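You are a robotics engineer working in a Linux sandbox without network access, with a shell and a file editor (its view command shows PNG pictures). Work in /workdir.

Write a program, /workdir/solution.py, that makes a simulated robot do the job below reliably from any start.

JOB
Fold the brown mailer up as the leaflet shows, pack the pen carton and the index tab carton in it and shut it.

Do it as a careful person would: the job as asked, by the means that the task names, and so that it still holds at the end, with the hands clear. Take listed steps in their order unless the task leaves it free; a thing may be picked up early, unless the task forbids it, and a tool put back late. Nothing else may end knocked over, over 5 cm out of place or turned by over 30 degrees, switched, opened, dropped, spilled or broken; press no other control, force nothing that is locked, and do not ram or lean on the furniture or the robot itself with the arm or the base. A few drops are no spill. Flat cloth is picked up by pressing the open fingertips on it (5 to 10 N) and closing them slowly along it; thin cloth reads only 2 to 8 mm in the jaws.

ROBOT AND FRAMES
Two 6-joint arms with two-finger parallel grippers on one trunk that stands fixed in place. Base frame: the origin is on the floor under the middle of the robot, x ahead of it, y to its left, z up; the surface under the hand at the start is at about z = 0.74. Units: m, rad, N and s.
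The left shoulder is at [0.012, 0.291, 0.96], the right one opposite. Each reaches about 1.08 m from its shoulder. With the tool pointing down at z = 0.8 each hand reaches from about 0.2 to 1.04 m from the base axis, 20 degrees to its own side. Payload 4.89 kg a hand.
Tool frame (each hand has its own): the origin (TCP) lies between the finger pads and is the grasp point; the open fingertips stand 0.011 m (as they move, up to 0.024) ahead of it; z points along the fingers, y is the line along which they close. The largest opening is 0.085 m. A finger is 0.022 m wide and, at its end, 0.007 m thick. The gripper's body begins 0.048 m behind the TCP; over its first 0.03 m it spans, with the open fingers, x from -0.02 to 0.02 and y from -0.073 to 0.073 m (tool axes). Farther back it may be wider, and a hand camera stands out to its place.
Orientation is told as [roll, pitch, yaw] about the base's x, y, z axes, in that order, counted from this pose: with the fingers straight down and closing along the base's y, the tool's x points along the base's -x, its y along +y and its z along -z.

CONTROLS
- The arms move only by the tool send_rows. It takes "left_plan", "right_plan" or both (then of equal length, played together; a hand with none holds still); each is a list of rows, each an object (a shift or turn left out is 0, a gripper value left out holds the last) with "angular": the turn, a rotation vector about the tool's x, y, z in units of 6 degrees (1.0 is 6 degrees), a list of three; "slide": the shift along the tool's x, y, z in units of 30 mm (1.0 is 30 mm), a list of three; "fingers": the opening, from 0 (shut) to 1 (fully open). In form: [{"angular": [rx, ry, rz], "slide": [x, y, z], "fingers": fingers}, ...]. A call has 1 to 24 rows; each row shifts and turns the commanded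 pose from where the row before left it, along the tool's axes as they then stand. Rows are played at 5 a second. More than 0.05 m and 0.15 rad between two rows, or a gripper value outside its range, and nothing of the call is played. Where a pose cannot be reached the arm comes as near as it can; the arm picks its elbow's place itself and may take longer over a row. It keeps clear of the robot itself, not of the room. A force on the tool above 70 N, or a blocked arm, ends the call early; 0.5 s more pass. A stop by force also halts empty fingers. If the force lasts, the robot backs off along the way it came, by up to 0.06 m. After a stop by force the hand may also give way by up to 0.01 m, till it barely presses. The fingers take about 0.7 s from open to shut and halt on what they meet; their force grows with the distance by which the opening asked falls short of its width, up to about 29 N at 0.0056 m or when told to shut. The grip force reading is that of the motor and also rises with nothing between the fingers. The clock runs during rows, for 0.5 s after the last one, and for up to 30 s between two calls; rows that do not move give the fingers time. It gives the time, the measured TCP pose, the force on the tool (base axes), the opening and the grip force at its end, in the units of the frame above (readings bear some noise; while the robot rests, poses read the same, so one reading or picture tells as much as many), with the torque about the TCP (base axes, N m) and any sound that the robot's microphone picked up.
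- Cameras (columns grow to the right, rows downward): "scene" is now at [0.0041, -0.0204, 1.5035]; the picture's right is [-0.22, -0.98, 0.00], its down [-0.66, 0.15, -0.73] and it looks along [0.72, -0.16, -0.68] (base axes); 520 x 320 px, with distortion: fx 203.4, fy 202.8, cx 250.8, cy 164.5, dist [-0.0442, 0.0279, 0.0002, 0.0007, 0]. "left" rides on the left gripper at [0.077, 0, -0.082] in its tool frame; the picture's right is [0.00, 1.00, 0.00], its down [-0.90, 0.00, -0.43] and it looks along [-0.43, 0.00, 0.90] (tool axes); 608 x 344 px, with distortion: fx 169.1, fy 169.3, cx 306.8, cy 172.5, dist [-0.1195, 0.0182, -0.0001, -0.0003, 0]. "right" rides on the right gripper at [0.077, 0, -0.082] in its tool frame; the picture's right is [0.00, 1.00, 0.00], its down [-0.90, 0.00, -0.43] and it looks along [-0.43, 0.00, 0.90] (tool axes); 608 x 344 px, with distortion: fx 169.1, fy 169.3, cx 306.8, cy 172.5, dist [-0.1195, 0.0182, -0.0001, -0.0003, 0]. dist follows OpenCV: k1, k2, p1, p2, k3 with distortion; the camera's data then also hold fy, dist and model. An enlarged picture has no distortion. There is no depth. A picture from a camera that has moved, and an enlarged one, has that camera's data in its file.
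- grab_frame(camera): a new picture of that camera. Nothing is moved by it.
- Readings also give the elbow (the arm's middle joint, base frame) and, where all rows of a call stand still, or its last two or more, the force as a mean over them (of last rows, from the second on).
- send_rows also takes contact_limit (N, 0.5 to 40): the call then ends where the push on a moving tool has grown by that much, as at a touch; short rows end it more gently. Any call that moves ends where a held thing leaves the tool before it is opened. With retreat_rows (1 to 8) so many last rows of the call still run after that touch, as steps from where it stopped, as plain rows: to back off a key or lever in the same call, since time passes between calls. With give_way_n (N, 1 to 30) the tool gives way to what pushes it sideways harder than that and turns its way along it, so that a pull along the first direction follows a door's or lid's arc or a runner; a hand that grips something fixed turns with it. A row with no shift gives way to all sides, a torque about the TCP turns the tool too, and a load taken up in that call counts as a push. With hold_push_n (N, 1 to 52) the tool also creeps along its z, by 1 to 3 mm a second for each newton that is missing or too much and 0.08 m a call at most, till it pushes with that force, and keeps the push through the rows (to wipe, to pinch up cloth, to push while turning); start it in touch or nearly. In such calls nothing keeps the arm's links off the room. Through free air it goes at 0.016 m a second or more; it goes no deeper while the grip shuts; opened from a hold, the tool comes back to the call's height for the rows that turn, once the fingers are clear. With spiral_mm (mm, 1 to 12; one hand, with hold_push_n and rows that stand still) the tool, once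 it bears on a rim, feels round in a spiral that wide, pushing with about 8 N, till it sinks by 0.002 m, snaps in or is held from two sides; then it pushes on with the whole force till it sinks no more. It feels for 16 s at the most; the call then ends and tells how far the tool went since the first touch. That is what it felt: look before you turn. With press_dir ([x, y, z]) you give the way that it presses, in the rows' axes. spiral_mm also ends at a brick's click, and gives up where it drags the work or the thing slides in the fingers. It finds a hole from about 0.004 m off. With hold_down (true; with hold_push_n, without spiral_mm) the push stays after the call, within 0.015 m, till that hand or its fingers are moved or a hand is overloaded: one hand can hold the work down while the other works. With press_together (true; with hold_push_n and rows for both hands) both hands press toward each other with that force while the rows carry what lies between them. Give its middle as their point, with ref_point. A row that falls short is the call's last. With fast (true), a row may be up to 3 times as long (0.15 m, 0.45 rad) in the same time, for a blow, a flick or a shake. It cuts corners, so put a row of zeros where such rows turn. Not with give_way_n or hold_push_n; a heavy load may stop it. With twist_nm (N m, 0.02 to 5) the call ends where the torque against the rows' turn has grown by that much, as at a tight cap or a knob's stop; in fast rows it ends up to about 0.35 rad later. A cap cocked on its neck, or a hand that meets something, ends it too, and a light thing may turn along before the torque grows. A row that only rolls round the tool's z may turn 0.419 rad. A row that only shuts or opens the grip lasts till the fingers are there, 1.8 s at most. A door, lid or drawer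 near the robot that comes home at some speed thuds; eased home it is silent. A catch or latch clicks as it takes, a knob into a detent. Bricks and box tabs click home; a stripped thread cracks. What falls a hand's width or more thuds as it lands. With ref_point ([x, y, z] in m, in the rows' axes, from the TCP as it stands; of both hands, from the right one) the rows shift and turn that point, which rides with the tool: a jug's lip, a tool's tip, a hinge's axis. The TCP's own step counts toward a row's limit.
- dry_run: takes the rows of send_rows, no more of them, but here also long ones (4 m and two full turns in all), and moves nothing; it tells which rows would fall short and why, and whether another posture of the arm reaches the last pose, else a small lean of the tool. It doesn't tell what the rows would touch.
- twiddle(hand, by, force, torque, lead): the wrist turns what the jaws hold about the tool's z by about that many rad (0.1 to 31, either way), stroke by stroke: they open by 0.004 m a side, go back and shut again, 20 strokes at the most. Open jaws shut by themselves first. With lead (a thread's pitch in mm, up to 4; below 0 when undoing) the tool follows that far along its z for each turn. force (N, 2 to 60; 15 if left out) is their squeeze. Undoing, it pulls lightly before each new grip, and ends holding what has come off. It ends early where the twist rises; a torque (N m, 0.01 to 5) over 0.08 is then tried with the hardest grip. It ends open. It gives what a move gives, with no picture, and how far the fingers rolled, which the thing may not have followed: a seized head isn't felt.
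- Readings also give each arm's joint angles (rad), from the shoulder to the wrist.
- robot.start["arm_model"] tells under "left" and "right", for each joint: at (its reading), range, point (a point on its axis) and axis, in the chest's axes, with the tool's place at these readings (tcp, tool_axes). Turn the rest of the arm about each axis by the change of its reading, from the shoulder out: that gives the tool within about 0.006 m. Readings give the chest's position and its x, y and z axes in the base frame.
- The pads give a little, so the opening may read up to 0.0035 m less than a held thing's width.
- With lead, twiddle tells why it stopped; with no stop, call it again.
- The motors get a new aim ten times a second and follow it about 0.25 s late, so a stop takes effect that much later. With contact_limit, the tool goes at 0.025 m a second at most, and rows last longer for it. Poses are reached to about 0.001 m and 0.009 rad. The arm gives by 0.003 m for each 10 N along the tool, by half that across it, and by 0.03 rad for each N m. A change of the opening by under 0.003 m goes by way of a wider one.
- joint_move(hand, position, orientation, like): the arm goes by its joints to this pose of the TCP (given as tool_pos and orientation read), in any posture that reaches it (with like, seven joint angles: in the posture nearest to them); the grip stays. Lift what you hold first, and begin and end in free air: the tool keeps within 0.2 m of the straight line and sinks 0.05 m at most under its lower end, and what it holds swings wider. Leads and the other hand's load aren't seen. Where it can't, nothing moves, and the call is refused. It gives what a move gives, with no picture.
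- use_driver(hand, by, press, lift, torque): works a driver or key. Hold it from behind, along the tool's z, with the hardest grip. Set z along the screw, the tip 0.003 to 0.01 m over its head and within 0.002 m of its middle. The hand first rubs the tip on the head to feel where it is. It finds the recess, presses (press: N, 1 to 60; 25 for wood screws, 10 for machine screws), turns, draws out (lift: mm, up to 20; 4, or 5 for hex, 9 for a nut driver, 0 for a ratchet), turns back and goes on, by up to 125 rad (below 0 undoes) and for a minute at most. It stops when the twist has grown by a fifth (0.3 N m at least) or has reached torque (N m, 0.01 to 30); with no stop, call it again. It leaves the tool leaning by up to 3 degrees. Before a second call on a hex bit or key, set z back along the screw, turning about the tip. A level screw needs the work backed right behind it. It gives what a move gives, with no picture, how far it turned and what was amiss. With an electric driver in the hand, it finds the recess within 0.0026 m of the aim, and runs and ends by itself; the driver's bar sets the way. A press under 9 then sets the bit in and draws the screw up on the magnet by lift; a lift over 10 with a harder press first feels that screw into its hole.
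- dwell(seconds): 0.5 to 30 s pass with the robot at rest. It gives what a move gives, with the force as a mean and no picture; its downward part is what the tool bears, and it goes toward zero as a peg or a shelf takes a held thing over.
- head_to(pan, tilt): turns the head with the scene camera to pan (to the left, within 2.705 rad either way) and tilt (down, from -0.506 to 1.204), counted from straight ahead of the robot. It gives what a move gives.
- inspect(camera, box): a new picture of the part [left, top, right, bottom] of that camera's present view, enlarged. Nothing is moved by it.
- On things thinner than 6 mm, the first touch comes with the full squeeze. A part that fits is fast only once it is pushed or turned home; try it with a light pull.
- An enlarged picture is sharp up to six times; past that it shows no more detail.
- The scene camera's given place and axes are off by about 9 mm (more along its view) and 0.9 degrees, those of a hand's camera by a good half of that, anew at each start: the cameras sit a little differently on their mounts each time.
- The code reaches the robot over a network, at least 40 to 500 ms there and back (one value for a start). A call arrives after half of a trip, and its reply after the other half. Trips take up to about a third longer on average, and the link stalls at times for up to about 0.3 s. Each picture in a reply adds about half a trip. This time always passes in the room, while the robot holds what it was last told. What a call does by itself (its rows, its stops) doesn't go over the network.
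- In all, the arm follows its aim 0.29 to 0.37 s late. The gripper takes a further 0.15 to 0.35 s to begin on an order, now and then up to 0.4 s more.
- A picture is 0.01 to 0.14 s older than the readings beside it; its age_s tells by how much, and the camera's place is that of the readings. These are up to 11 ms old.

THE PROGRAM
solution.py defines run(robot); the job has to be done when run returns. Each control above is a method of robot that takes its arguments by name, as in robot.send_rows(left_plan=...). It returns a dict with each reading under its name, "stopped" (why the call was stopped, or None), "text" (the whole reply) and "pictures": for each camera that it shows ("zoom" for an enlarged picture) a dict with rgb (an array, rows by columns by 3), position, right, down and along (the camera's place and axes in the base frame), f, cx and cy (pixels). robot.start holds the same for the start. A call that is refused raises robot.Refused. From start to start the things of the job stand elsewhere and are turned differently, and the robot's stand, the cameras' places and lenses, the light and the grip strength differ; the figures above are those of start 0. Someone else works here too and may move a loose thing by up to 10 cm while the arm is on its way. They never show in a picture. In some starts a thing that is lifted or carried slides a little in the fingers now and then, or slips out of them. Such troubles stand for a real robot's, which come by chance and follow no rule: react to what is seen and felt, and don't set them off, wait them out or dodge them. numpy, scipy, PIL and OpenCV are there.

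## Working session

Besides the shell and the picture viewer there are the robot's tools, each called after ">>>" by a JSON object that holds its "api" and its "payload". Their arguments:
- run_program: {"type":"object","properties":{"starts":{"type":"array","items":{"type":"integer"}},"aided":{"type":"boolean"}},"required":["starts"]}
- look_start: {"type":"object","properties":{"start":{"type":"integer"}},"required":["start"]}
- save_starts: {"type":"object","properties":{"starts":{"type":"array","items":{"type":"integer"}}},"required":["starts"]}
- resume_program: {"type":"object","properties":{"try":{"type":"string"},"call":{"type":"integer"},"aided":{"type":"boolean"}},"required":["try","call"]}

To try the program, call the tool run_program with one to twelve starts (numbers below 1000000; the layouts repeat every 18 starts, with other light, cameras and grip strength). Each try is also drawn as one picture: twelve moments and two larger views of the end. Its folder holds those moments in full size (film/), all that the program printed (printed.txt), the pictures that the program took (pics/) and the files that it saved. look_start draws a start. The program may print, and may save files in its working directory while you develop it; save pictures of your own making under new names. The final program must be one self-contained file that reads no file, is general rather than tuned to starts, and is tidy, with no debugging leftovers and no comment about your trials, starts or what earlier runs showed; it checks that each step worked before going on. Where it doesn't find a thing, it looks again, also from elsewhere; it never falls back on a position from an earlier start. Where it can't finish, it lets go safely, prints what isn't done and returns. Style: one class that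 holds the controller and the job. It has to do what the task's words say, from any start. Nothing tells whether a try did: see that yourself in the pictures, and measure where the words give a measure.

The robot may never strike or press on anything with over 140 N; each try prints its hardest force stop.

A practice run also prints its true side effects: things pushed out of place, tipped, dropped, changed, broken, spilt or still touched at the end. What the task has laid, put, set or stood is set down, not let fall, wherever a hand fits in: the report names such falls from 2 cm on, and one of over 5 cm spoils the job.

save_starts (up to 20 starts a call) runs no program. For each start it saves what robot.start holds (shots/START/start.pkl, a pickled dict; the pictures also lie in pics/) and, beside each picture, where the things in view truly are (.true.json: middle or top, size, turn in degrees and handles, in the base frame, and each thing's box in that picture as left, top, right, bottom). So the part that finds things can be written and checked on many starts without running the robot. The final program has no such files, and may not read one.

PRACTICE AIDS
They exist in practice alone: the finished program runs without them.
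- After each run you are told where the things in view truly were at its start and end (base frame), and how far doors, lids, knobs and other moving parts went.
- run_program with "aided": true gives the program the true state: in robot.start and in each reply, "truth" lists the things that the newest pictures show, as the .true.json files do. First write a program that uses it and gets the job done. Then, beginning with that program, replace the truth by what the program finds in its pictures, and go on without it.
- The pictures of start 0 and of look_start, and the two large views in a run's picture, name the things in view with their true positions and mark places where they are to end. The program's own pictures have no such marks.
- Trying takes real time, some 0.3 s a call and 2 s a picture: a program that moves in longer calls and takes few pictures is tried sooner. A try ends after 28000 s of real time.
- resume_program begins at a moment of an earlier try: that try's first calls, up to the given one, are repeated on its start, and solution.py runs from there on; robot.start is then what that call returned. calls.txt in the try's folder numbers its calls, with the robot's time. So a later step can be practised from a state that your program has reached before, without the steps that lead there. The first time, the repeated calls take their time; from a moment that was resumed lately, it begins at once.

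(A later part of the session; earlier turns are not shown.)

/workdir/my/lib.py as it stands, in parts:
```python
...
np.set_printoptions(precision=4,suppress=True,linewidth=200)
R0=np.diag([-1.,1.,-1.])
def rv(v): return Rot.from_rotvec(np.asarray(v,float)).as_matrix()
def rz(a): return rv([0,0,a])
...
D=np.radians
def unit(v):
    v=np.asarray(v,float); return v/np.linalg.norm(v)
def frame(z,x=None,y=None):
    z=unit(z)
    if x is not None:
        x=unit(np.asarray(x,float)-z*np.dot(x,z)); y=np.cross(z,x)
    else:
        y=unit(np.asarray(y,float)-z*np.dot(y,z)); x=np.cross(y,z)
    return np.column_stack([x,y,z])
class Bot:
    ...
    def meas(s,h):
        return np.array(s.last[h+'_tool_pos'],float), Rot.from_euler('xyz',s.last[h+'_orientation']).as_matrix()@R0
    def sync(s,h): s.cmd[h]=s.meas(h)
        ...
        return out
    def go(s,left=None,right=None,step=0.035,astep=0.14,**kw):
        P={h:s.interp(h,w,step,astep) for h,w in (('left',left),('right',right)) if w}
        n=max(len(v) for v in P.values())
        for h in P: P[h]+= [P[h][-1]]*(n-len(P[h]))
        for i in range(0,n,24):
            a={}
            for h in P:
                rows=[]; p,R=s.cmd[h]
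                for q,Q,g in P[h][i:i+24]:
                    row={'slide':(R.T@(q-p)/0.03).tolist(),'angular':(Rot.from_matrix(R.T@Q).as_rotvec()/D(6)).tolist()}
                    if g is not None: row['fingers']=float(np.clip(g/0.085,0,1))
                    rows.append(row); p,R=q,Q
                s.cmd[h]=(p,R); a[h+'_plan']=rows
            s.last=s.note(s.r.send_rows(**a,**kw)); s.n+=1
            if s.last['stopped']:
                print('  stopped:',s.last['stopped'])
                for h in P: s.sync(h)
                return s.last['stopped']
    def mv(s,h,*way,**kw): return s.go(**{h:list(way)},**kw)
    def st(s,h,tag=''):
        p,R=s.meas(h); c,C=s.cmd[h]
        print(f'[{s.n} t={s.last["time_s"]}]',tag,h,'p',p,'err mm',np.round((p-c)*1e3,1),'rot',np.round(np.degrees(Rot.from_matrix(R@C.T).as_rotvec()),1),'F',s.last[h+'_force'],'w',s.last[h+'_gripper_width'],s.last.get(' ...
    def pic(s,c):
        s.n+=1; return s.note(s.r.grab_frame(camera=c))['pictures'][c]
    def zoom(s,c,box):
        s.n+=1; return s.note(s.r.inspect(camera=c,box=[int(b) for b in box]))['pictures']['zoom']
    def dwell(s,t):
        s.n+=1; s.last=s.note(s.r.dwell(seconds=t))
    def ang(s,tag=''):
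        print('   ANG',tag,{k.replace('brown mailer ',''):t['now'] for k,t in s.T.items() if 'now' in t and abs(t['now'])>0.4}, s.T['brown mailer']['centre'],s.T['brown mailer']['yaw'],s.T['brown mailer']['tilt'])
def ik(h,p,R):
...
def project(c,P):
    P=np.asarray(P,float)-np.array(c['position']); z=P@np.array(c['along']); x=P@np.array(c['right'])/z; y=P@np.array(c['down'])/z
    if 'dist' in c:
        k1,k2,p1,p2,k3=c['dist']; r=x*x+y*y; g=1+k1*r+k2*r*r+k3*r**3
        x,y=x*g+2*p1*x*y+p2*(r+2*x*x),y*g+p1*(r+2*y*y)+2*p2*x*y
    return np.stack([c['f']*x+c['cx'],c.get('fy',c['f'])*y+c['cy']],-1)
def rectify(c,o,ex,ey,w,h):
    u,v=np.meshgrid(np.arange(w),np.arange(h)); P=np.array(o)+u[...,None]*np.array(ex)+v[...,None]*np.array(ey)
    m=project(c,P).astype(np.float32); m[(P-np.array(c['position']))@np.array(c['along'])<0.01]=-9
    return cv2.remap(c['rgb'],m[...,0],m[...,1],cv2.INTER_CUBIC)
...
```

View /workdir/my/a.png

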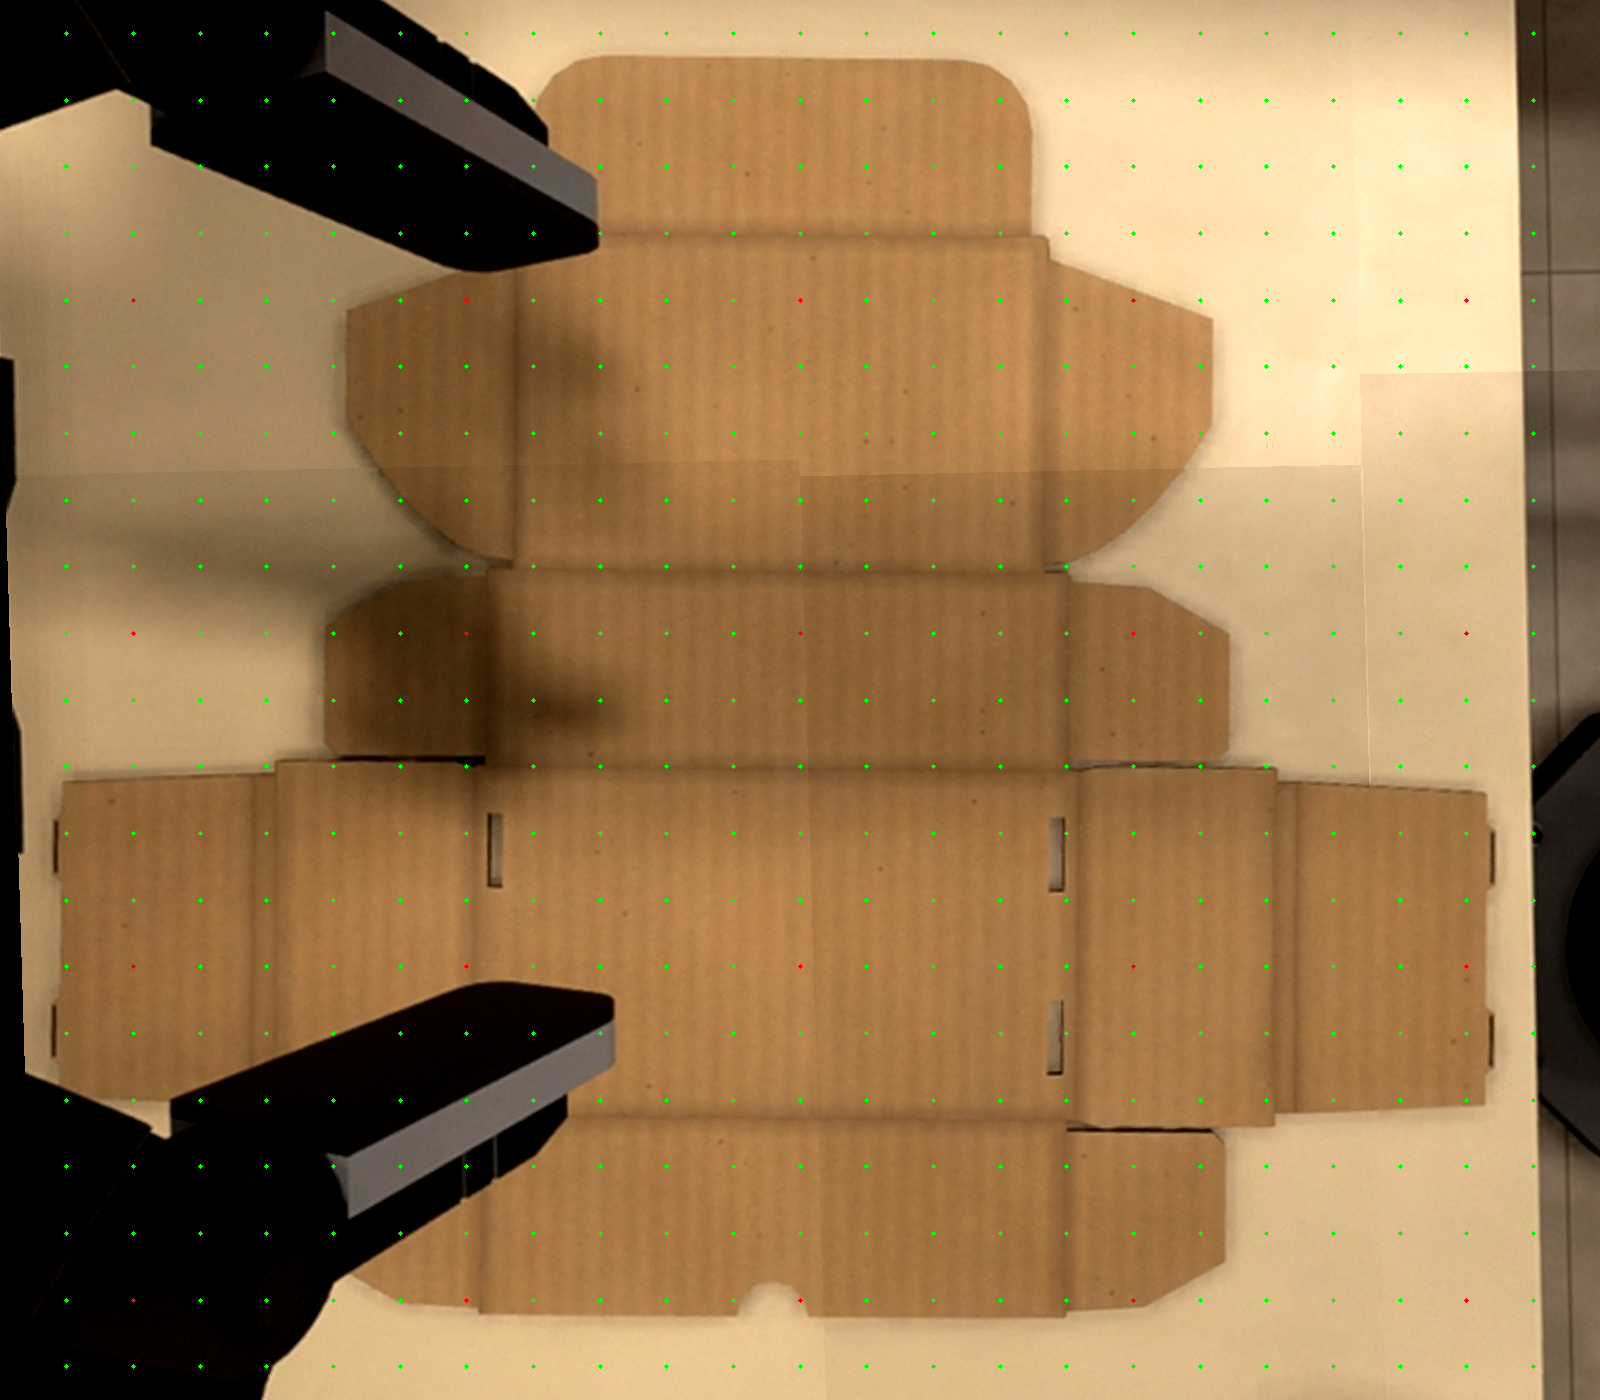

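```bash
cd /workdir; cat > my/e2.py <<'E'
def run(robot):
    b=Bot(robot); t0=time.time()
    b.last=robot.head_to(pan=-0.2,tilt=0.3)
    c=b.pic('scene')
    P=np.array([0.5,-0.12,1.25]); v=unit(P+[0,0,0.06]-c['position'])
    for kind in (0,1):
        R=frame(np.cross(np.cross(v,[0,0,-1]),v),x=v*-1) if kind==0 else frame(np.cross(np.cross(v,[0,0,-1]),v),y=v)
        b.mv('right',(P,R,0)); b.st('right'); print(ik('right',P,R),b.last['right_joint angles'])
        for g in ((0,0.04,0.085) if kind==0 else (0,)):
            b.mv('right',(None,None,g)); 
            u=project(c,P-R[:,2]*0.04); z=b.zoom('scene',[u[0]-56,u[1]-35,u[0]+56,u[1]+35])
            u=project(c,P-R[:,2]*0.14); z2=b.zoom('scene',[u[0]-120,u[1]-75,u[0]+120,u[1]+75]) if g==0 else None
            pickle.dump((z,z2,b.meas('right')),open(f'grip_{kind}_{g}.pkl','wb'))
    b.last=robot.head_to(pan=-0.3,tilt=0.8)
    b.mv('right',([0.68,-0.54,0.9],R0,0),([0.68,-0.54,0.775],R0,0)); b.st('right')
    for z in (0.768,0.766,0.765,0.764,0.763,0.762,0.761,0.760,0.760,0.760,0.762,0.764,0.766,0.775):
        b.mv('right',([0.68,-0.54,z],R0),(None,),(None,),(None,)); b.st('right',z)
    b.mv('right',([0.68,-0.54,0.755],R0),step=0.002,contact_limit=3); b.st('right'); print(b.last['text'])
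    b.mv('right',([0.68,-0.54,0.775],R0)); b.st('right')
    print(time.time()-t0)
E
cat my/lib.py my/e2.py > solution.py
```

```text
(no output)
```

>>> {"api": "run_program", "payload": {"starts": [17], "aided": true}}

```text
start 17: the program ran to its end; ended at 48 s after 32 calls; force stops 0; side effects: none; picture: runs/004_start17/film.png
truly, at the start (base frame, m): brown mailer middle [0.716, -0.26, 0.741], turned -92.0 degrees; pen carton middle [0.834, 0.023, 0.749], turned -108.0 degrees; brown mailer inside top [0.72, -0.26, 0.743], turned -92.0 degrees; index tab carton middle [0.974, 0.016, 0.749], turned -161.0 degrees; figure six block middle [0.73, 0.182, 0.765], turned -93.0 degrees; figure two block middle [0.72, 0.272, 0.765], turned -84.0 degrees; brown mailer right front ear middle [0.63, -0.371, 0.741], turned to -0.0 degrees (shut 90.0, open 0.0); word block middle [0.72, 0.382, 0.765], turned -92.0 degrees; brown mailer front wall middle [0.632, -0.257, 0.741], turned to -0.0 degrees (shut 90.0, open 0.0); figure three block middle [0.84, 0.157, 0.765], turned -85.0 degrees; brown mailer left inner wall middle [0.721, -0.069, 0.741], turned to 0.0 degrees (shut 90.0, open 0.0); brown mailer right outer wall middle [0.713, -0.384, 0.741], turned to -0.0 degrees (shut 90.0, open 0.0); brown mailer right wall top middle [0.712, -0.417, 0.741], turned to 0.0 degrees (shut 90.0, open 0.0); brown mailer right inner wall middle [0.711, -0.451, 0.741], turned to 0.0 degrees (shut 90.0, open 0.0); brown mailer left front ear middle [0.636, -0.144, 0.741], turned to -0.0 degrees (shut 90.0, open 0.0); brown mailer left wall top middle [0.72, -0.102, 0.741], turned to 0.0 degrees (shut 90.0, open 0.0)
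truly, at the end (base frame, m): brown mailer middle [0.716, -0.26, 0.741], turned -92.0 degrees; pen carton middle [0.834, 0.023, 0.749], turned -108.0 degrees; brown mailer inside top [0.72, -0.26, 0.743], turned -92.0 degrees; index tab carton middle [0.974, 0.016, 0.749], turned -161.0 degrees; brown mailer right inner wall middle [0.711, -0.451, 0.741], turned to 0.0 degrees (shut 90.0, open 0.0); brown mailer right wall top middle [0.712, -0.417, 0.741], turned to 0.0 degrees (shut 90.0, open 0.0); brown mailer right outer wall middle [0.713, -0.384, 0.741], turned to -0.0 degrees (shut 90.0, open 0.0); brown mailer right front ear middle [0.63, -0.371, 0.741], turned to -0.0 degrees (shut 90.0, open 0.0); brown mailer right back ear middle [0.796, -0.376, 0.741], turned to 0.0 degrees (shut 90.0, open 0.0); brown mailer right lid wing middle [0.881, -0.369, 0.741], turned to 0.0 degrees (shut 90.0, open 0.0); figure six block middle [0.73, 0.182, 0.765], turned -93.0 degrees; brown mailer front wall middle [0.632, -0.257, 0.741], turned to -0.0 degrees (shut 90.0, open 0.0); figure two block middle [0.72, 0.272, 0.765], turned -84.0 degrees; brown mailer back wall middle [0.801, -0.262, 0.741], turned to -0.0 degrees (shut 90.0, open 0.0); brown mailer lid middle [0.884, -0.264, 0.741], turned to -0.0 degrees (shut 90.0, open 0.0); word block middle [0.72, 0.382, 0.765], turned -92.0 degrees
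truly, parts that move: brown mailer right front ear turns from 90 (shut) to 0 (open) degrees: -0 at the start, -0 to -0 on the way, -0 at the end; brown mailer front wall turns from 90 (shut) to 0 (open) degrees: -0 at the start, -0 to -0 on the way, -0 at the end; brown mailer left inner wall turns from 90 (shut) to 0 (open) degrees: 0 at the start, 0 to 0 on the way, 0 at the end; brown mailer right outer wall turns from 90 (shut) to 0 (open) degrees: -0 at the start, -0 to -0 on the way, -0 at the end; brown mailer right wall top turns from 90 (shut) to 0 (open) degrees: 0 at the start, 0 to 0 on the way, 0 at the end; brown mailer right inner wall turns from 90 (shut) to 0 (open) degrees: 0 at the start, 0 to 0 on the way, 0 at the end; brown mailer left front ear turns from 90 (shut) to 0 (open) degrees: -0 at the start, -0 to -0 on the way, -0 at the end; brown mailer left wall top turns from 90 (shut) to 0 (open) degrees: 0 at the start, 0 to 0 on the way, 0 at the end
5407  0.7637] err mm [ 0.  -0.7  1.7] rot [ 0.1 -0.  -0.1] F [0.5, 0.0, 5.2] w 0.0001 
[21 t=33.2] 0.761 right p [ 0.68   -0.5406  0.7636] err mm [ 0.  -0.6  2.6] rot [-0.1  0.1 -0.1] F [-1.2, -1.7, 7.7] w 0.0001 
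[22 t=34.9] 0.76 right p [ 0.68   -0.5406  0.7636] err mm [ 0.  -0.6  3.6] rot [-0.1  0.1 -0.1] F [-2.9, -2.0, 9.9] w 0.0001 
[23 t=36.5] 0.76 right p [ 0.68   -0.5406  0.7636] err mm [ 0.  -0.6  3.6] rot [-0.1  0.1 -0.1] F [-2.2, -2.6, 9.4] w 0.0001 
[24 t=38.2] 0.76 right p [ 0.68   -0.5406  0.7636] err mm [ 0.  -0.6  3.6] rot [-0.1  0.1 -0.1] F [-1.8, -1.7, 9.3] w 0.0001 
[25 t=39.8] 0.762 right p [ 0.68   -0.5406  0.7637] err mm [ 0.  -0.6  1.7] rot [-0.1  0.1 -0.1] F [-0.1, -2.5, 5.3] w 0.0001 
[26 t=41.5] 0.764 right p [ 0.68   -0.5406  0.7637] err mm [ 0.  -0.6 -0.3] rot [ 0.1  0.1 -0.1] F [0.0, 0.4, 0.4] w 0.0001 
[27 t=43.1] 0.766 right p [ 0.6802 -0.5407  0.7661] err mm [ 0.2 -0.7  0.1] rot [ 0.1  0.1 -0.1] F [-0.5, -1.0, 0.2] w 0.0001 
[28 t=44.8] 0.775 right p [ 0.68   -0.5405  0.7746] err mm [ 0.  -0.5 -0.4] rot [ 0.1  0.1 -0.1] F [0.6, -0.5, -1.1] w 0.0001 
  stopped: stopped in row 8 (right hand): the force on the tool changed by as much as was asked; the commanded pose now lies on the row's line, as far along as the tool got
[29 t=47.0]  right p [ 0.6797 -0.5405  0.7639] err mm [0. 0. 0.] rot [0. 0. 0.] F [0.2, 0.7, 0.7] w 0.0001 
time_s: 47.0
left_tool_pos: [0.5379, 0.1575, 0.9755]
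left_orientation: [0.0, 0.0, 0.0]
left_force: [0.0, -0.3, 0.7]
left_wrist_torque: [0.03, 0.01, 0.03]
left_gripper_width: 0.0852
left_grasp_force: 0.0
left_joint angles: [0.253, 0.169, 0.0, 1.827, 1.995, 1.571, 0.253]
left_elbow: [0.1272, 0.3943, 1.3777]
right_tool_pos: [0.6797, -0.5405, 0.7639]
right_orientation: [0.002, 0.002, -0.002]
right_force: [0.2, 0.7, 0.7]
right_wrist_torque: [0.04, 0.02, -0.03]
right_gripper_width: 0.0001
right_grasp_force: 22.6
right_joint angles: [-0.407, 0.648, 0.0, 1.765, 2.412, 1.569, -0.405]
right_elbow: [0.2984, -0.5158, 1.2988]
right joints allow a turn about the tool's z of: [3.316, -2.618]
chest position: [0.0001, -0.0003, 0.9599]
chest axes: [[1.0, 0.0, 0.0], [0.0, 1.0, 0.0], [0.0, 0.0, 1.0]]
head pan, tilt: [-0.298, 0.801]
stopped in row 8 (right hand): the force on the tool changed by as much as was asked; the commanded pose now lies on the row's line, as far along as the tool got
[30 t=48.1]  right p [ 0.68   -0.5395  0.7753] err mm [0.  0.5 0.3] rot [ 0.1  0.1 -0.1] F [0.1, 0.3, 0.2] w 0.0001 
29.87731409072876
```

```bash
cd /workdir; ls . runs/004*
```

```text
.:
my
pics
runs
shots
solution.py
start0

runs/004_start17:
calls.txt
film
film.png
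grip_0_0.04.pkl
grip_0_0.085.pkl
grip_0_0.pkl
grip_1_0.pkl
pics
printed.txt
solution.py
```

```bash
cd /workdir; head -8 runs/004_start17/printed.txt; cat > my/t.py <<'E'
import sys; sys.path.insert(0,'my')
from lib import *
ims=[]
for f,ax,big in (('0_0',1,0),('0_0.04',1,0),('0_0.085',1,0),('1_0',0,0),('0_0',1,1),('1_0',0,1)):
    z,z2,(p,R)=pickle.load(open(f'runs/004_start17/grip_{f}.pkl','rb'))
    k=0.00032 if not big else 0.0007; c=z2 if big else z
    top=-0.11 if not big else -0.30
    o=p+R[:,2]*top-R[:,ax]*k*250
    im=rectify(c,o,R[:,ax]*k,R[:,2]*k,500,480)[:,:,::-1]; im=(255*(im/255.)**0.5).astype(np.uint8).copy()
    st=10 if not big else 20
    for a in range(-160,161,st):
        for zz in range(-300,41,st): cv2.circle(im,(int(250+a/1e3/k),int((zz/1e3-top)/k)),1,(0,255,0) if a and zz%100 else (0,0,255),-1)
    ims.append(im)
cv2.imwrite('my/a.png',np.vstack([np.hstack(ims[:3]),np.hstack(ims[3:])]))
E
python3 my/t.py
```

```text
[2 t=4.6]  right p [ 0.4989 -0.1197  1.2491] err mm [-1.1  0.3 -0.9] rot [-0.1 -0.2  0. ] F [-0.1, 0.3, 0.0] w 0.0001 
(array([0.2529, 0.3366, 0.    , 0.851 , 0.7779, 1.3781, 0.4153]), np.float64(0.07272170913141285)) [0.255, 0.332, 0.0, 0.86, 0.785, 1.381, 0.417]
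[10 t=13.5]  right p [ 0.4998 -0.1199  1.2502] err mm [-0.2  0.1  0.2] rot [-0.3 -0.1 -0.1] F [-0.3, -0.4, 0.5] w 0.0001 
(array([0.2529, 0.3366, 0.    , 0.851 , 0.7779, 1.3781, 1.9861]), np.float64(0.07272170913141285)) [0.255, 0.337, 0.0, 0.852, 0.778, 1.381, 1.991]
[14 t=21.8]  right p [ 0.6805 -0.541   0.7742] err mm [ 0.5 -1.  -0.8] rot [ 0.1  0.1 -0.1] F [-0.2, -1.0, -0.1] w 0.0001 
[15 t=23.4] 0.768 right p [ 0.6807 -0.5408  0.7667] err mm [ 0.7 -0.8 -1.3] rot [ 0.1  0.1 -0.1] F [-0.7, 0.3, -0.6] w 0.0001 
[16 t=25.0] 0.766 right p [ 0.6805 -0.5409  0.7659] err mm [ 0.5 -0.9 -0.1] rot [ 0.1  0.1 -0.1] F [-0.6, -0.6, 0.3] w 0.0001 
[17 t=26.6] 0.765 right p [ 0.6807 -0.5408  0.765 ] err mm [ 0.7 -0.8  0. ] rot [ 0.1  0.1 -0.1] F [-0.2, -0.1, 0.5] w 0.0001 
```

View /workdir/my/a.png

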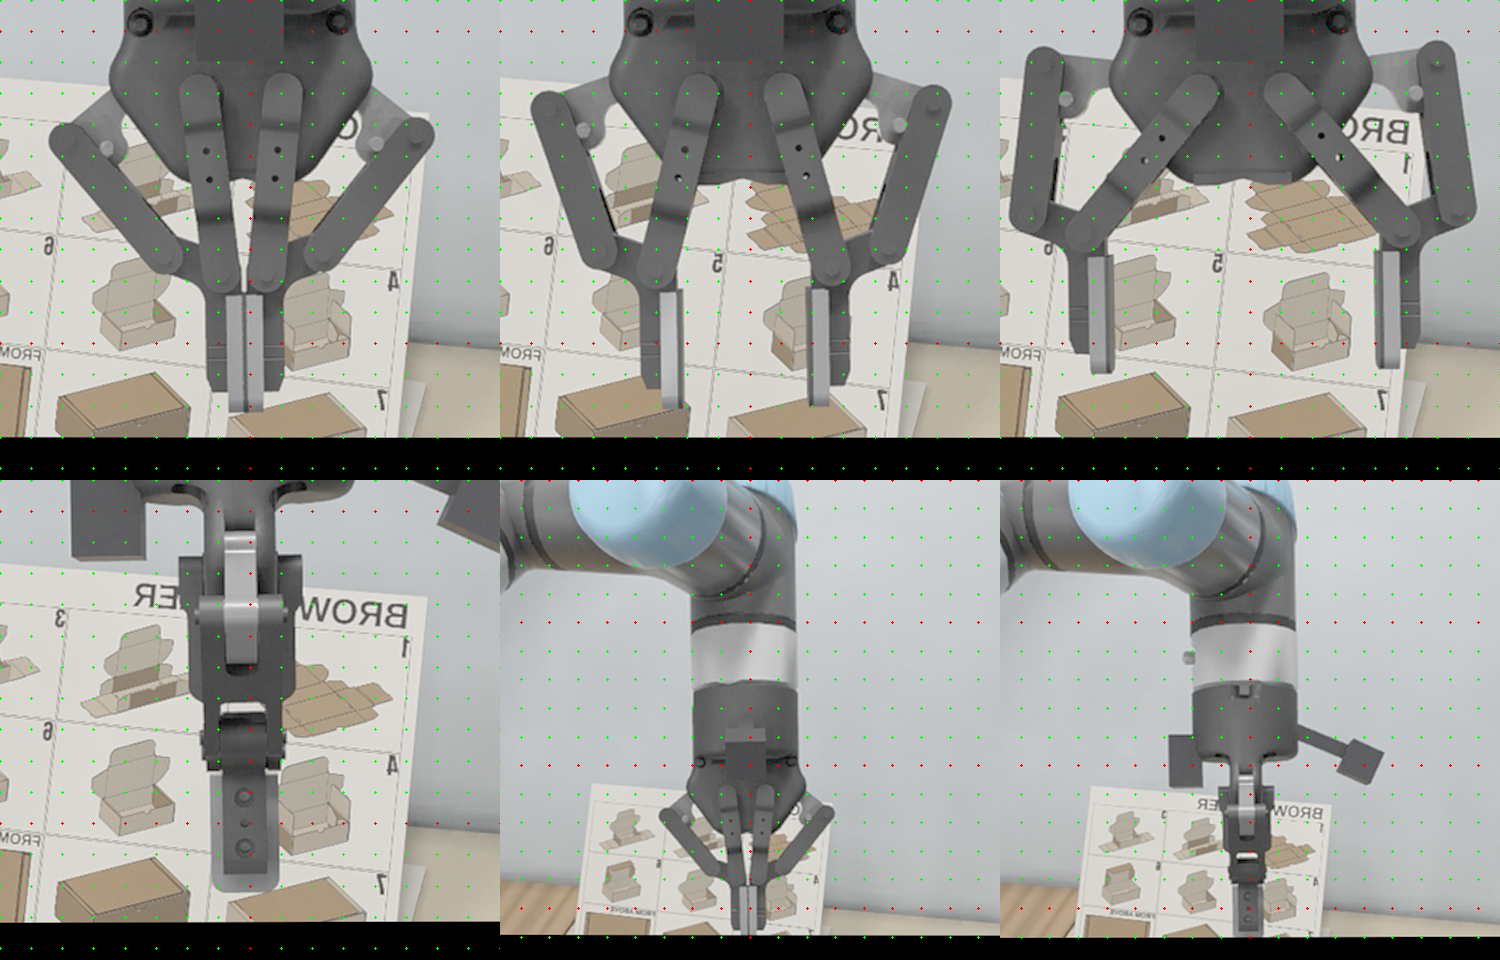

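```bash
cd /workdir; cat > my/e3.py <<'E'
def run(robot):
    b=Bot(robot); t0=time.time()
    RM=rz(D(-91.55)); O=np.array([0.716,-0.26,0.74])
    M=lambda x,y,z:O+RM@np.array([x,y,z])/1e3
    V=lambda x,y,z:RM@np.array([x,y,z],float)
    def at(P,R,off=(0,0,23.8)): return (P-R@np.array(off)/1e3,R,0)
    b.mv('right',([0.72,-0.30,0.95],R0)); b.pic('right'); print([t['name'] for t in robot.dwell(seconds=0.5)['truth']])
    Rr=frame([0,0,-1],x=V(0,-1,0))
    b.mv('right',at(M(40,-125,40),Rr,(-11,0,23.8)))
    Rl=frame(V(0.6,0,-0.8),x=V(0,1,0)); print(ik('left',*at(M(-50,25,3),Rl)[:2]))
    Rl=frame(V(0.6,0,-0.8),x=V(-1,0,0)); print(ik('left',*at(M(-50,25,3),Rl)[:2]))
    b.mv('left',at(M(-50,25,60),Rl),at(M(-50,25,15),Rl)); b.st('left')
    b.mv('left',at(M(-50,25,-5),Rl),step=0.003,contact_limit=3); b.st('left')
    b.mv('left',(b.cmd['left'][0]-[0,0,0.005],),(None,),(None,)); b.st('left')
    off=(-11,0,23.8)
    b.mv('right',at(M(40,-121,0.5),Rr,off),step=0.01);b.st('right')
    for y in (-117,-116,-115,-114):
        b.mv('right',at(M(40,y,0.5),Rr,off),(None,),(None,),(None,));b.st('right',y)
    for a in (3,6,10,15,20,30,40,50,60):
        r=60; b.mv('right',at(M(40,-54-r*np.cos(D(a)),0.5+r*np.sin(D(a))),Rr,off),(None,),(None,),(None,),(None,),step=0.004);b.st('right',a); b.ang()
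    for y in (-70,-56,-60,-65,-70,-80,-90,-56,-40,-56,-70,-90):
        b.mv('right',at(M(40,y,40),Rr,off),(None,),(None,),(None,),(None,),step=0.006);b.st('right',y); b.ang()
    b.dwell(10); b.ang()
    for y,z in ((-56,30),(-20,30),(-90,30)):
        b.mv('right',at(M(40,y,z),Rr,off),(None,),(None,),(None,),(None,),step=0.006);b.st('right',y); b.ang()
    b.dwell(10); b.ang()
    b.pic('left');b.pic('right')
E
cat my/lib.py my/e3.py > solution.py
```

```text
(no output)
```

>>> {"api": "run_program", "payload": {"starts": [17], "aided": true}}

```text
start 17: the program ran to its end; ended at 98 s after 40 calls; force stops 0; side effects: order box is still touched; picture: runs/005_start17/film.png
truly, at the start (base frame, m): brown mailer middle [0.716, -0.26, 0.741], turned -92.0 degrees; pen carton middle [0.834, 0.023, 0.749], turned -108.0 degrees; brown mailer inside top [0.72, -0.26, 0.743], turned -92.0 degrees; index tab carton middle [0.974, 0.016, 0.749], turned -161.0 degrees; figure six block middle [0.73, 0.182, 0.765], turned -93.0 degrees; figure two block middle [0.72, 0.272, 0.765], turned -84.0 degrees; brown mailer right front ear middle [0.63, -0.371, 0.741], turned to -0.0 degrees (shut 90.0, open 0.0); word block middle [0.72, 0.382, 0.765], turned -92.0 degrees; brown mailer front wall middle [0.632, -0.257, 0.741], turned to -0.0 degrees (shut 90.0, open 0.0); figure three block middle [0.84, 0.157, 0.765], turned -85.0 degrees; brown mailer left inner wall middle [0.721, -0.069, 0.741], turned to 0.0 degrees (shut 90.0, open 0.0); brown mailer right outer wall middle [0.713, -0.384, 0.741], turned to -0.0 degrees (shut 90.0, open 0.0); brown mailer right wall top middle [0.712, -0.417, 0.741], turned to 0.0 degrees (shut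 90.0, open 0.0); brown mailer right inner wall middle [0.711, -0.451, 0.741], turned to 0.0 degrees (shut 90.0, open 0.0); brown mailer left front ear middle [0.636, -0.144, 0.741], turned to -0.0 degrees (shut 90.0, open 0.0); brown mailer left wall top middle [0.72, -0.102, 0.741], turned to 0.0 degrees (shut 90.0, open 0.0)
truly, at the end (base frame, m): brown mailer middle [0.717, -0.26, 0.741], turned -91.0 degrees; pen carton middle [0.834, 0.023, 0.749], turned -108.0 degrees; brown mailer inside top [0.721, -0.26, 0.743], turned -91.0 degrees; index tab carton middle [0.974, 0.016, 0.749], turned -161.0 degrees; brown mailer front wall middle [0.633, -0.258, 0.742], turned to 0.9 degrees (shut 90.0, open 0.0); brown mailer left outer wall middle [0.72, -0.136, 0.741], turned to 0.0 degrees (shut 90.0, open 0.0); brown mailer left back ear middle [0.803, -0.148, 0.742], turned to 0.0 degrees (shut 90.0, open 0.0); brown mailer right front ear middle [0.631, -0.372, 0.742], turned to -0.0 degrees (shut 90.0, open 0.0); brown mailer back wall middle [0.801, -0.262, 0.741], turned to 0.0 degrees (shut 90.0, open 0.0); brown mailer left wall top middle [0.721, -0.102, 0.742], turned to -0.0 degrees (shut 90.0, open 0.0); brown mailer left front ear middle [0.637, -0.144, 0.742], turned to -0.0 degrees (shut 90.0, open 0.0); brown mailer left inner wall middle [0.721, -0.069, 0.742], turned to -0.0 degrees (shut 90.0, open 0.0); brown mailer right outer wall middle [0.714, -0.384, 0.742], turned to 0.0 degrees (shut 90.0, open 0.0); brown mailer left lid wing middle [0.887, -0.16, 0.741], turned to 0.0 degrees (shut 90.0, open 0.0); brown mailer lid middle [0.884, -0.264, 0.742], turned to -0.0 degrees (shut 90.0, open 0.0); brown mailer right wall top middle [0.713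, -0.418, 0.742], turned to -0.0 degrees (shut 90.0, open 0.0)
truly, parts that move: brown mailer right front ear turns from 90 (shut) to 0 (open) degrees: -0 at the start, -0 to -0 on the way, -0 at the end; brown mailer front wall turns from 90 (shut) to 0 (open) degrees: -0 at the start, -0 to 1 on the way, 0.9 at the end; brown mailer left inner wall turns from 90 (shut) to 0 (open) degrees: 0 at the start, 0 to 0 on the way, -0 at the end; brown mailer right outer wall turns from 90 (shut) to 0 (open) degrees: -0 at the start, -0 to -0 on the way, 0 at the end; brown mailer right wall top turns from 90 (shut) to 0 (open) degrees: 0 at the start, 0 to 0 on the way, -0 at the end; brown mailer right inner wall turns from 90 (shut) to 0 (open) degrees: 0 at the start, 0 to 0 on the way, 0 at the end; brown mailer left front ear turns from 90 (shut) to 0 (open) degrees: -0 at the start, -0 to -0 on the way, -0 at the end; brown mailer left wall top turns from 90 (shut) to 0 (open) degrees: 0 at the start, 0 to 0 on the way, -0 at the end
ANG  {'front wall': 1.0} [0.717, -0.26, 0.741] -91.0 0
[23 t=46.6] -60 right p [ 0.6446 -0.2989  0.8059] err mm [ 0.7 -0.8  2.1] rot [ 0.1 -0.1  0.1] F [-0.3, 0.0, 0.4] w 0.0 
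   ANG  {'front wall': 1.0} [0.717, -0.26, 0.741] -91.0 0
[24 t=48.5] -65 right p [ 0.6394 -0.2993  0.8061] err mm [ 0.5 -1.4  2.3] rot [ 0.1 -0.1  0.1] F [-0.8, 0.0, -0.5] w 0.0 
   ANG  {'front wall': 1.0} [0.717, -0.26, 0.741] -91.0 0
[25 t=50.3] -70 right p [ 0.6347 -0.2993  0.8059] err mm [ 0.8 -1.5  2.1] rot [ 0.1 -0.1  0.1] F [1.3, 0.9, 0.5] w 0.0 
   ANG  {'front wall': 1.0} [0.717, -0.26, 0.741] -91.0 0
[26 t=52.3] -80 right p [ 0.6246 -0.2987  0.8054] err mm [ 0.6 -1.2  1.6] rot [ 0.1 -0.1  0.1] F [-0.9, 0.0, 0.3] w 0.0 
   ANG  {'front wall': 1.0} [0.717, -0.26, 0.741] -91.0 0
[27 t=54.4] -90 right p [ 0.6145 -0.2988  0.8055] err mm [ 0.5 -1.5  1.7] rot [ 0.1 -0.1  0.1] F [-0.2, 0.5, 0.2] w 0.0 
   ANG  {'front wall': 1.0} [0.717, -0.26, 0.741] -91.0 0
[28 t=57.2] -56 right p [ 0.6485 -0.2992  0.8052] err mm [ 0.6 -1.   1.4] rot [ 0.1 -0.1  0.1] F [-0.2, -0.3, 0.3] w 0.0 
   ANG  {'front wall': 1.0} [0.717, -0.26, 0.741] -91.0 0
[29 t=59.4] -40 right p [ 0.6642 -0.2994  0.805 ] err mm [ 0.3 -0.8  1.2] rot [ 0.1 -0.1  0.1] F [-0.2, 0.2, 0.8] w 0.0 
   ANG  {'front wall': 1.0} [0.717, -0.26, 0.741] -91.0 0
[30 t=61.7] -56 right p [ 0.6484 -0.2991  0.8049] err mm [ 0.5 -0.9  1.1] rot [ 0.1 -0.1  0.1] F [-0.8, 0.5, 0.0] w 0.0 
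   ANG  {'front wall': 1.0} [0.717, -0.26, 0.741] -91.0 0
[31 t=63.9] -70 right p [ 0.6348 -0.299   0.8054] err mm [ 0.9 -1.2  1.6] rot [ 0.1 -0.1  0.1] F [-0.4, 0.1, 0.3] w 0.0 
   ANG  {'front wall': 1.0} [0.717, -0.26, 0.741] -91.0 0
[32 t=66.4] -90 right p [ 0.6143 -0.2985  0.8058] err mm [ 0.3 -1.2  2. ] rot [ 0.1 -0.1  0.1] F [-0.8, 0.1, 0.4] w 0.0 
   ANG  {'front wall': 1.0} [0.717, -0.26, 0.741] -91.0 0
   ANG  {'front wall': 0.9} [0.717, -0.26, 0.741] -91.0 0
[34 t=80.0] -56 right p [ 0.6483 -0.2994  0.795 ] err mm [ 0.4 -1.2  1.2] rot [ 0.1 -0.1  0.1] F [-0.5, -0.6, 0.7] w 0.0 
   ANG  {'front wall': 0.9} [0.717, -0.26, 0.741] -91.0 0
[35 t=82.8] -20 right p [ 0.6845 -0.301   0.7955] err mm [ 0.6 -1.9  1.7] rot [ 0.1 -0.1  0.1] F [-0.3, 0.9, 0.5] w 0.0 
   ANG  {'front wall': 0.9} [0.717, -0.26, 0.741] -91.0 0
[36 t=86.9] -90 right p [ 0.6155 -0.2988  0.7954] err mm [ 1.5 -1.5  1.6] rot [ 0.1 -0.1  0.1] F [0.2, 1.0, -0.1] w 0.0 
   ANG  {'front wall': 0.9} [0.717, -0.26, 0.741] -91.0 0
   ANG  {'front wall': 0.9} [0.717, -0.26, 0.741] -91.0 0
```

```bash
cd /workdir; sed -e 's/rot \[[^]]*\]//; s/ w 0.0001//' runs/005*/printed.txt | head -62
```

```text
['brown mailer', 'pen carton', 'brown mailer inside', 'index tab carton', 'brown mailer right outer wall', 'brown mailer back wall', 'brown mailer front wall', 'brown mailer right back ear', 'brown mailer right front ear', 'brown mailer right wall top', 'brown mailer right inner wall', 'brown mailer left outer wall', 'brown mailer lid', 'brown mailer left back ear', 'brown mailer right lid wing', 'brown mailer left front ear']
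(array([ 0.4399,  1.1629,  0.    ,  0.9486,  2.4038,  0.9889, -2.6407]), np.float64(0.09002798873986162))
(array([ 0.4399,  1.1629,  0.    ,  0.9486,  2.4038,  0.9889, -1.0699]), np.float64(0.09002798873986162))
[4 t=9.9]  left p [ 0.7424 -0.1956  0.7743] err mm [-0.3  0.8  0.3]  F [0.3, -1.0, 0.3] w 0.0 
  stopped: stopped in row 5 (left hand): the force on the tool changed by as much as was asked; the commanded pose now lies on the row's line, as far along as the tool got
[5 t=11.6]  left p [ 0.7426 -0.1961  0.7687] err mm [0. 0. 0.]  F [-0.2, 0.3, 0.8] w 0.0 
[6 t=13.1]  left p [ 0.7425 -0.1961  0.7683] err mm [-0.1  0.   4.6]  F [-1.9, 0.9, 8.7] w 0.0 
[7 t=14.7]  right p [ 0.5825 -0.2976  0.7656] err mm [-0.5 -1.2  1.3]  F [-0.5, -0.6, -0.2] w 0.0 
[8 t=16.4] -117 right p [ 0.5862 -0.2982  0.7659] err mm [-0.8 -1.7  1.6]  F [-0.4, 0.1, 0.0] w 0.0 
[9 t=18.0] -116 right p [ 0.5877 -0.2986  0.7653] err mm [-0.3 -2.   1. ]  F [0.5, 0.3, 0.5] w 0.0 
[10 t=19.7] -115 right p [ 0.5887 -0.2986  0.7652] err mm [-0.3 -2.   0.9]  F [-0.8, 0.2, 0.3] w 0.0 
[11 t=21.3] -114 right p [ 0.5892 -0.2976  0.7656] err mm [-0.8 -1.   1.3]  F [-1.6, -0.3, -0.9] w 0.0 
[12 t=23.1] 3 right p [ 0.5896 -0.2979  0.7685] err mm [-0.4 -1.3  1.1]  F [0.1, 0.2, -1.0] w 0.0 
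   ANG  {'front wall': 1.0} [0.717, -0.26, 0.741] -91.0 0
[13 t=25.0] 6 right p [ 0.5905 -0.298   0.7718] err mm [ 0.2 -1.4  1.2]  F [-0.5, -0.6, -0.4] w 0.0 
   ANG  {'front wall': 1.0} [0.717, -0.26, 0.741] -91.0 0
[14 t=27.0] 10 right p [ 0.5902 -0.298   0.7762] err mm [-0.7 -1.4  1.5]  F [0.7, -0.6, -0.6] w 0.0 
   ANG  {'front wall': 1.0} [0.717, -0.26, 0.741] -91.0 0
[15 t=29.1] 15 right p [ 0.5915 -0.2981  0.7806] err mm [-0.5 -1.4  0.8]  F [-0.2, -0.7, 0.4] w 0.0 
   ANG  {'front wall': 1.0} [0.717, -0.26, 0.741] -91.0 0
[16 t=31.1] 20 right p [ 0.593  -0.2983  0.7855] err mm [-0.6 -1.6  0.7]  F [1.4, -0.3, 0.4] w 0.0 
   ANG  {'front wall': 1.0} [0.717, -0.26, 0.741] -91.0 0
[17 t=33.3] 30 right p [ 0.5982 -0.298   0.7955] err mm [ 0.2 -1.2  1.2]  F [0.6, 0.3, -0.8] w 0.0 
   ANG  {'front wall': 1.0} [0.717, -0.26, 0.741] -91.0 0
[18 t=35.5] 40 right p [ 0.6034 -0.298   0.8046] err mm [-0.6 -1.   1.7]  F [-0.2, -0.2, -0.3] w 0.0 
   ANG  {'front wall': 1.0} [0.717, -0.26, 0.741] -91.0 0
[19 t=37.8] 50 right p [ 0.6115 -0.2985  0.8123] err mm [ 0.1 -1.3  2. ]  F [-0.1, -0.3, 0.4] w 0.0 
   ANG  {'front wall': 1.0} [0.717, -0.26, 0.741] -91.0 0
[20 t=40.0] 60 right p [ 0.6204 -0.299   0.8181] err mm [ 0.4 -1.6  1.8]  F [-0.5, 0.4, -0.6] w 0.0 
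   ANG  {'front wall': 1.0} [0.717, -0.26, 0.741] -91.0 0
[21 t=42.5] -70 right p [ 0.6344 -0.2997  0.8049] err mm [ 0.5 -1.9  1.1]  F [0.9, 0.5, 0.0] w 0.0 
   ANG  {'front wall': 1.0} [0.717, -0.26, 0.741] -91.0 0
[22 t=44.8] -56 right p [ 0.6476 -0.2998  0.8057] err mm [-0.3 -1.6  1.9]  F [-0.3, 0.2, 0.1] w 0.0 
   ANG  {'front wall': 1.0} [0.717, -0.26, 0.741] -91.0 0
[23 t=46.6] -60 right p [ 0.6446 -0.2989  0.8059] err mm [ 0.7 -0.8  2.1]  F [-0.3, 0.0, 0.4] w 0.0 
   ANG  {'front wall': 1.0} [0.717, -0.26, 0.741] -91.0 0
[24 t=48.5] -65 right p [ 0.6394 -0.2993  0.8061] err mm [ 0.5 -1.4  2.3]  F [-0.8, 0.0, -0.5] w 0.0 
   ANG  {'front wall': 1.0} [0.717, -0.26, 0.741] -91.0 0
[25 t=50.3] -70 right p [ 0.6347 -0.2993  0.8059] err mm [ 0.8 -1.5  2.1]  F [1.3, 0.9, 0.5] w 0.0 
   ANG  {'front wall': 1.0} [0.717, -0.26, 0.741] -91.0 0
[26 t=52.3] -80 right p [ 0.6246 -0.2987  0.8054] err mm [ 0.6 -1.2  1.6]  F [-0.9, 0.0, 0.3] w 0.0 
   ANG  {'front wall': 1.0} [0.717, -0.26, 0.741] -91.0 0
[27 t=54.4] -90 right p [ 0.6145 -0.2988  0.8055] err mm [ 0.5 -1.5  1.7]  F [-0.2, 0.5, 0.2] w 0.0 
   ANG  {'front wall': 1.0} [0.717, -0.26, 0.741] -91.0 0
[28 t=57.2] -56 right p [ 0.6485 -0.2992  0.8052] err mm [ 0.6 -1.   1.4]  F [-0.2, -0.3, 0.3] w 0.0 
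   ANG  {'front wall': 1.0} [0.717, -0.26, 0.741] -91.0 0
[29 t=59.4] -40 right p [ 0.6642 -0.2994  0.805 ] err mm [ 0.3 -0.8  1.2]  F [-0.2, 0.2, 0.8] w 0.0 
   ANG  {'front wall': 1.0} [0.717, -0.26, 0.741] -91.0 0
[30 t=61.7] -56 right p [ 0.6484 -0.2991  0.8049] err mm [ 0.5 -0.9  1.1]  F [-0.8, 0.5, 0.0] w 0.0 
   ANG  {'front wall': 1.0} [0.717, -0.26, 0.741] -91.0 0
[31 t=63.9] -70 right p [ 0.6348 -0.299   0.8054] err mm [ 0.9 -1.2  1.6]  F [-0.4, 0.1, 0.3] w 0.0 
   ANG  {'front wall': 1.0} [0.717, -0.26, 0.741] -91.0 0
[32 t=66.4] -90 right p [ 0.6143 -0.2985  0.8058] err mm [ 0.3 -1.2  2. ]  F [-0.8, 0.1, 0.4] w 0.0 
   ANG  {'front wall': 1.0} [0.717, -0.26, 0.741] -91.0 0
   ANG  {'front wall': 0.9} [0.717, -0.26, 0.741] -91.0 0
[34 t=80.0] -56 right p [ 0.6483 -0.2994  0.795 ] err mm [ 0.4 -1.2  1.2]  F [-0.5, -0.6, 0.7] w 0.0 
   ANG  {'front wall': 0.9} [0.717, -0.26, 0.741] -91.0 0
[35 t=82.8] -20 right p [ 0.6845 -0.301   0.7955] err mm [ 0.6 -1.9  1.7]  F [-0.3, 0.9, 0.5] w 0.0 
   ANG  {'front wall': 0.9} [0.717, -0.26, 0.741] -91.0 0
[36 t=86.9] -90 right p [ 0.6155 -0.2988  0.7954] err mm [ 1.5 -1.5  1.6]  F [0.2, 1.0, -0.1] w 0.0 
   ANG  {'front wall': 0.9} [0.717, -0.26, 0.741] -91.0 0
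   ANG  {'front wall': 0.9} [0.717, -0.26, 0.741] -91.0 0
```

```bash
cd /workdir; python3 - <<'E'
s=open('my/lib.py').read()
s=s.replace("def go(s,left=None,right=None,step=0.035,astep=0.14,**kw):","def go(s,left=None,right=None,step=0.035,astep=0.14,sync=True,wait=0,**kw):")
s=s.replace("n=max(len(v) for v in P.values())","n=max(len(v) for v in P.values())+wait")
s=s.replace("""                print('  stopped:',s.last['stopped'])
                for h in P: s.sync(h)
                return s.last['stopped']
""","""                if 'contact_limit' not in kw: print('  stopped:',s.last['stopped'])
                for h in P: s.sync(h)
                return s.last['stopped']
            extra=[l for l in s.last['text'].split('\\n') if not l.startswith(('left','right','time','chest','head'))]
            if extra and 'mean' not in extra[0] or len(extra)>1: print('  TEXT',extra)
        if sync:
            for h in P:
                e=np.linalg.norm(s.meas(h)[0]-s.cmd[h][0])
                if e>0.004: print('  OFF',h,round(e*1e3,1),'call',s.n)
                s.sync(h)
""")
s=s.replace("R0=np.diag","_log=open('log.txt','w') if __name__!='lib' else None\ndef print(*a):\n    import builtins; builtins.print(*a,file=_log,flush=True)\nR0=np.diag",1)
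s=s.replace("""print(f'[{s.n} t={s.last["time_s"]}]',tag,h,'p',p,'err mm',np.round((p-c)*1e3,1),'rot',np.round(np.degrees(Rot.from_matrix(R@C.T).as_rotvec()),1),'F',s.last[h+'_force'],'w',s.last[h+'_gripper_width'],s.last.get('sound',''))""",
"""print(f'[{s.n}]',tag,h[0],np.round(p*1e3,1),'e',np.round((p-c)*1e3,1),'F',s.last[h+'_force'],s.angs())
    def angs(s): return ' '.join(''.join(w[0] for w in k.split()[2:])+'=%.0f'%t['now'] for k,t in s.T.items() if 'now' in t and abs(t['now'])>1.5)""")
open('my/lib.py','w').write(s)
E
cat > my/e3.py <<'E'
def run(robot):
    b=Bot(robot); t0=time.time()
    RM=rz(D(-91.55)); O=np.array([0.716,-0.26,0.74])
    M=lambda x,y,z:O+RM@np.array([x,y,z])/1e3
    V=lambda x,y,z:RM@np.array([x,y,z],float)
    def at(P,R,off=(0,0,23.8)): return (P-R@np.array(off)/1e3,R,0)
    b.mv('right',([0.72,-0.30,0.95],R0)); b.pic('right')
    Rr=frame([0,0,-1],x=V(0,-1,0))
    b.mv('right',at(M(40,-125,40),Rr,(-11,0,23.8)))
    Rl=frame(V(0.6,0,-0.8),x=V(-1,0,0))
    b.mv('left',at(M(-60,25,60),Rl),at(M(-60,25,15),Rl))
    b.mv('left',at(M(-60,25,-5),Rl),step=0.003,contact_limit=3)
    b.mv('left',(b.cmd['left'][0]-[0,0,0.008],),sync=False,wait=2); b.st('left')
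    off=(-11,0,23.8)
    b.mv('right',at(M(40,-121,-5),Rr,off),step=0.01)
    b.mv('right',at(M(40,-118,-5),Rr,off),step=0.01)
    K=dict(sync=False,wait=6,step=0.005)
    for y in (-116,-115,-114,-113):
        b.mv('right',at(M(40,y,-5),Rr,off),**K);b.st('right',y)
    for a in (3,6,10,15,20,30,40,50,60):
        r=59; b.mv('right',at(M(40,-54-r*np.cos(D(a)),-5+r*np.sin(D(a))),Rr,off),**K);b.st('right',a)
    for y in (-70,-56,-60,-65,-70,-80,-90,-56,-40,-56,-70,-90):
        b.mv('right',at(M(40,y,30),Rr,off),**K);b.st('right',y)
    b.dwell(10); b.st('right')
    for y,z in ((-56,30),(-20,25),(-90,30)):
        b.mv('right',at(M(40,y,z),Rr,off),**K);b.st('right',y)
    b.dwell(10); b.st('right')
    Rr=frame([0,0,-1],x=V(1,0,0))
    b.mv('right',(b.cmd['right'][0]+[0,0,0.06],),at(M(230,0,60),Rr,off),at(M(230,0,5),Rr,off))
    b.mv('right',at(M(226,0,0.5),Rr,off),step=0.005)
    for x in (222,221,220,219,218):
        b.mv('right',at(M(x,0,0),Rr,off),**K);b.st('right',x)
    for a in (1,2,3,6,10,15,20,30):
        r=125; b.mv('right',at(M(93+r*np.cos(D(a)),0,r*np.sin(D(a))),Rr,off),**K);b.st('right',a)
    b.pic('left');b.pic('right'); print(time.time()-t0)
E
cat my/lib.py my/e3.py > solution.py
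```

```text
(no output)
```

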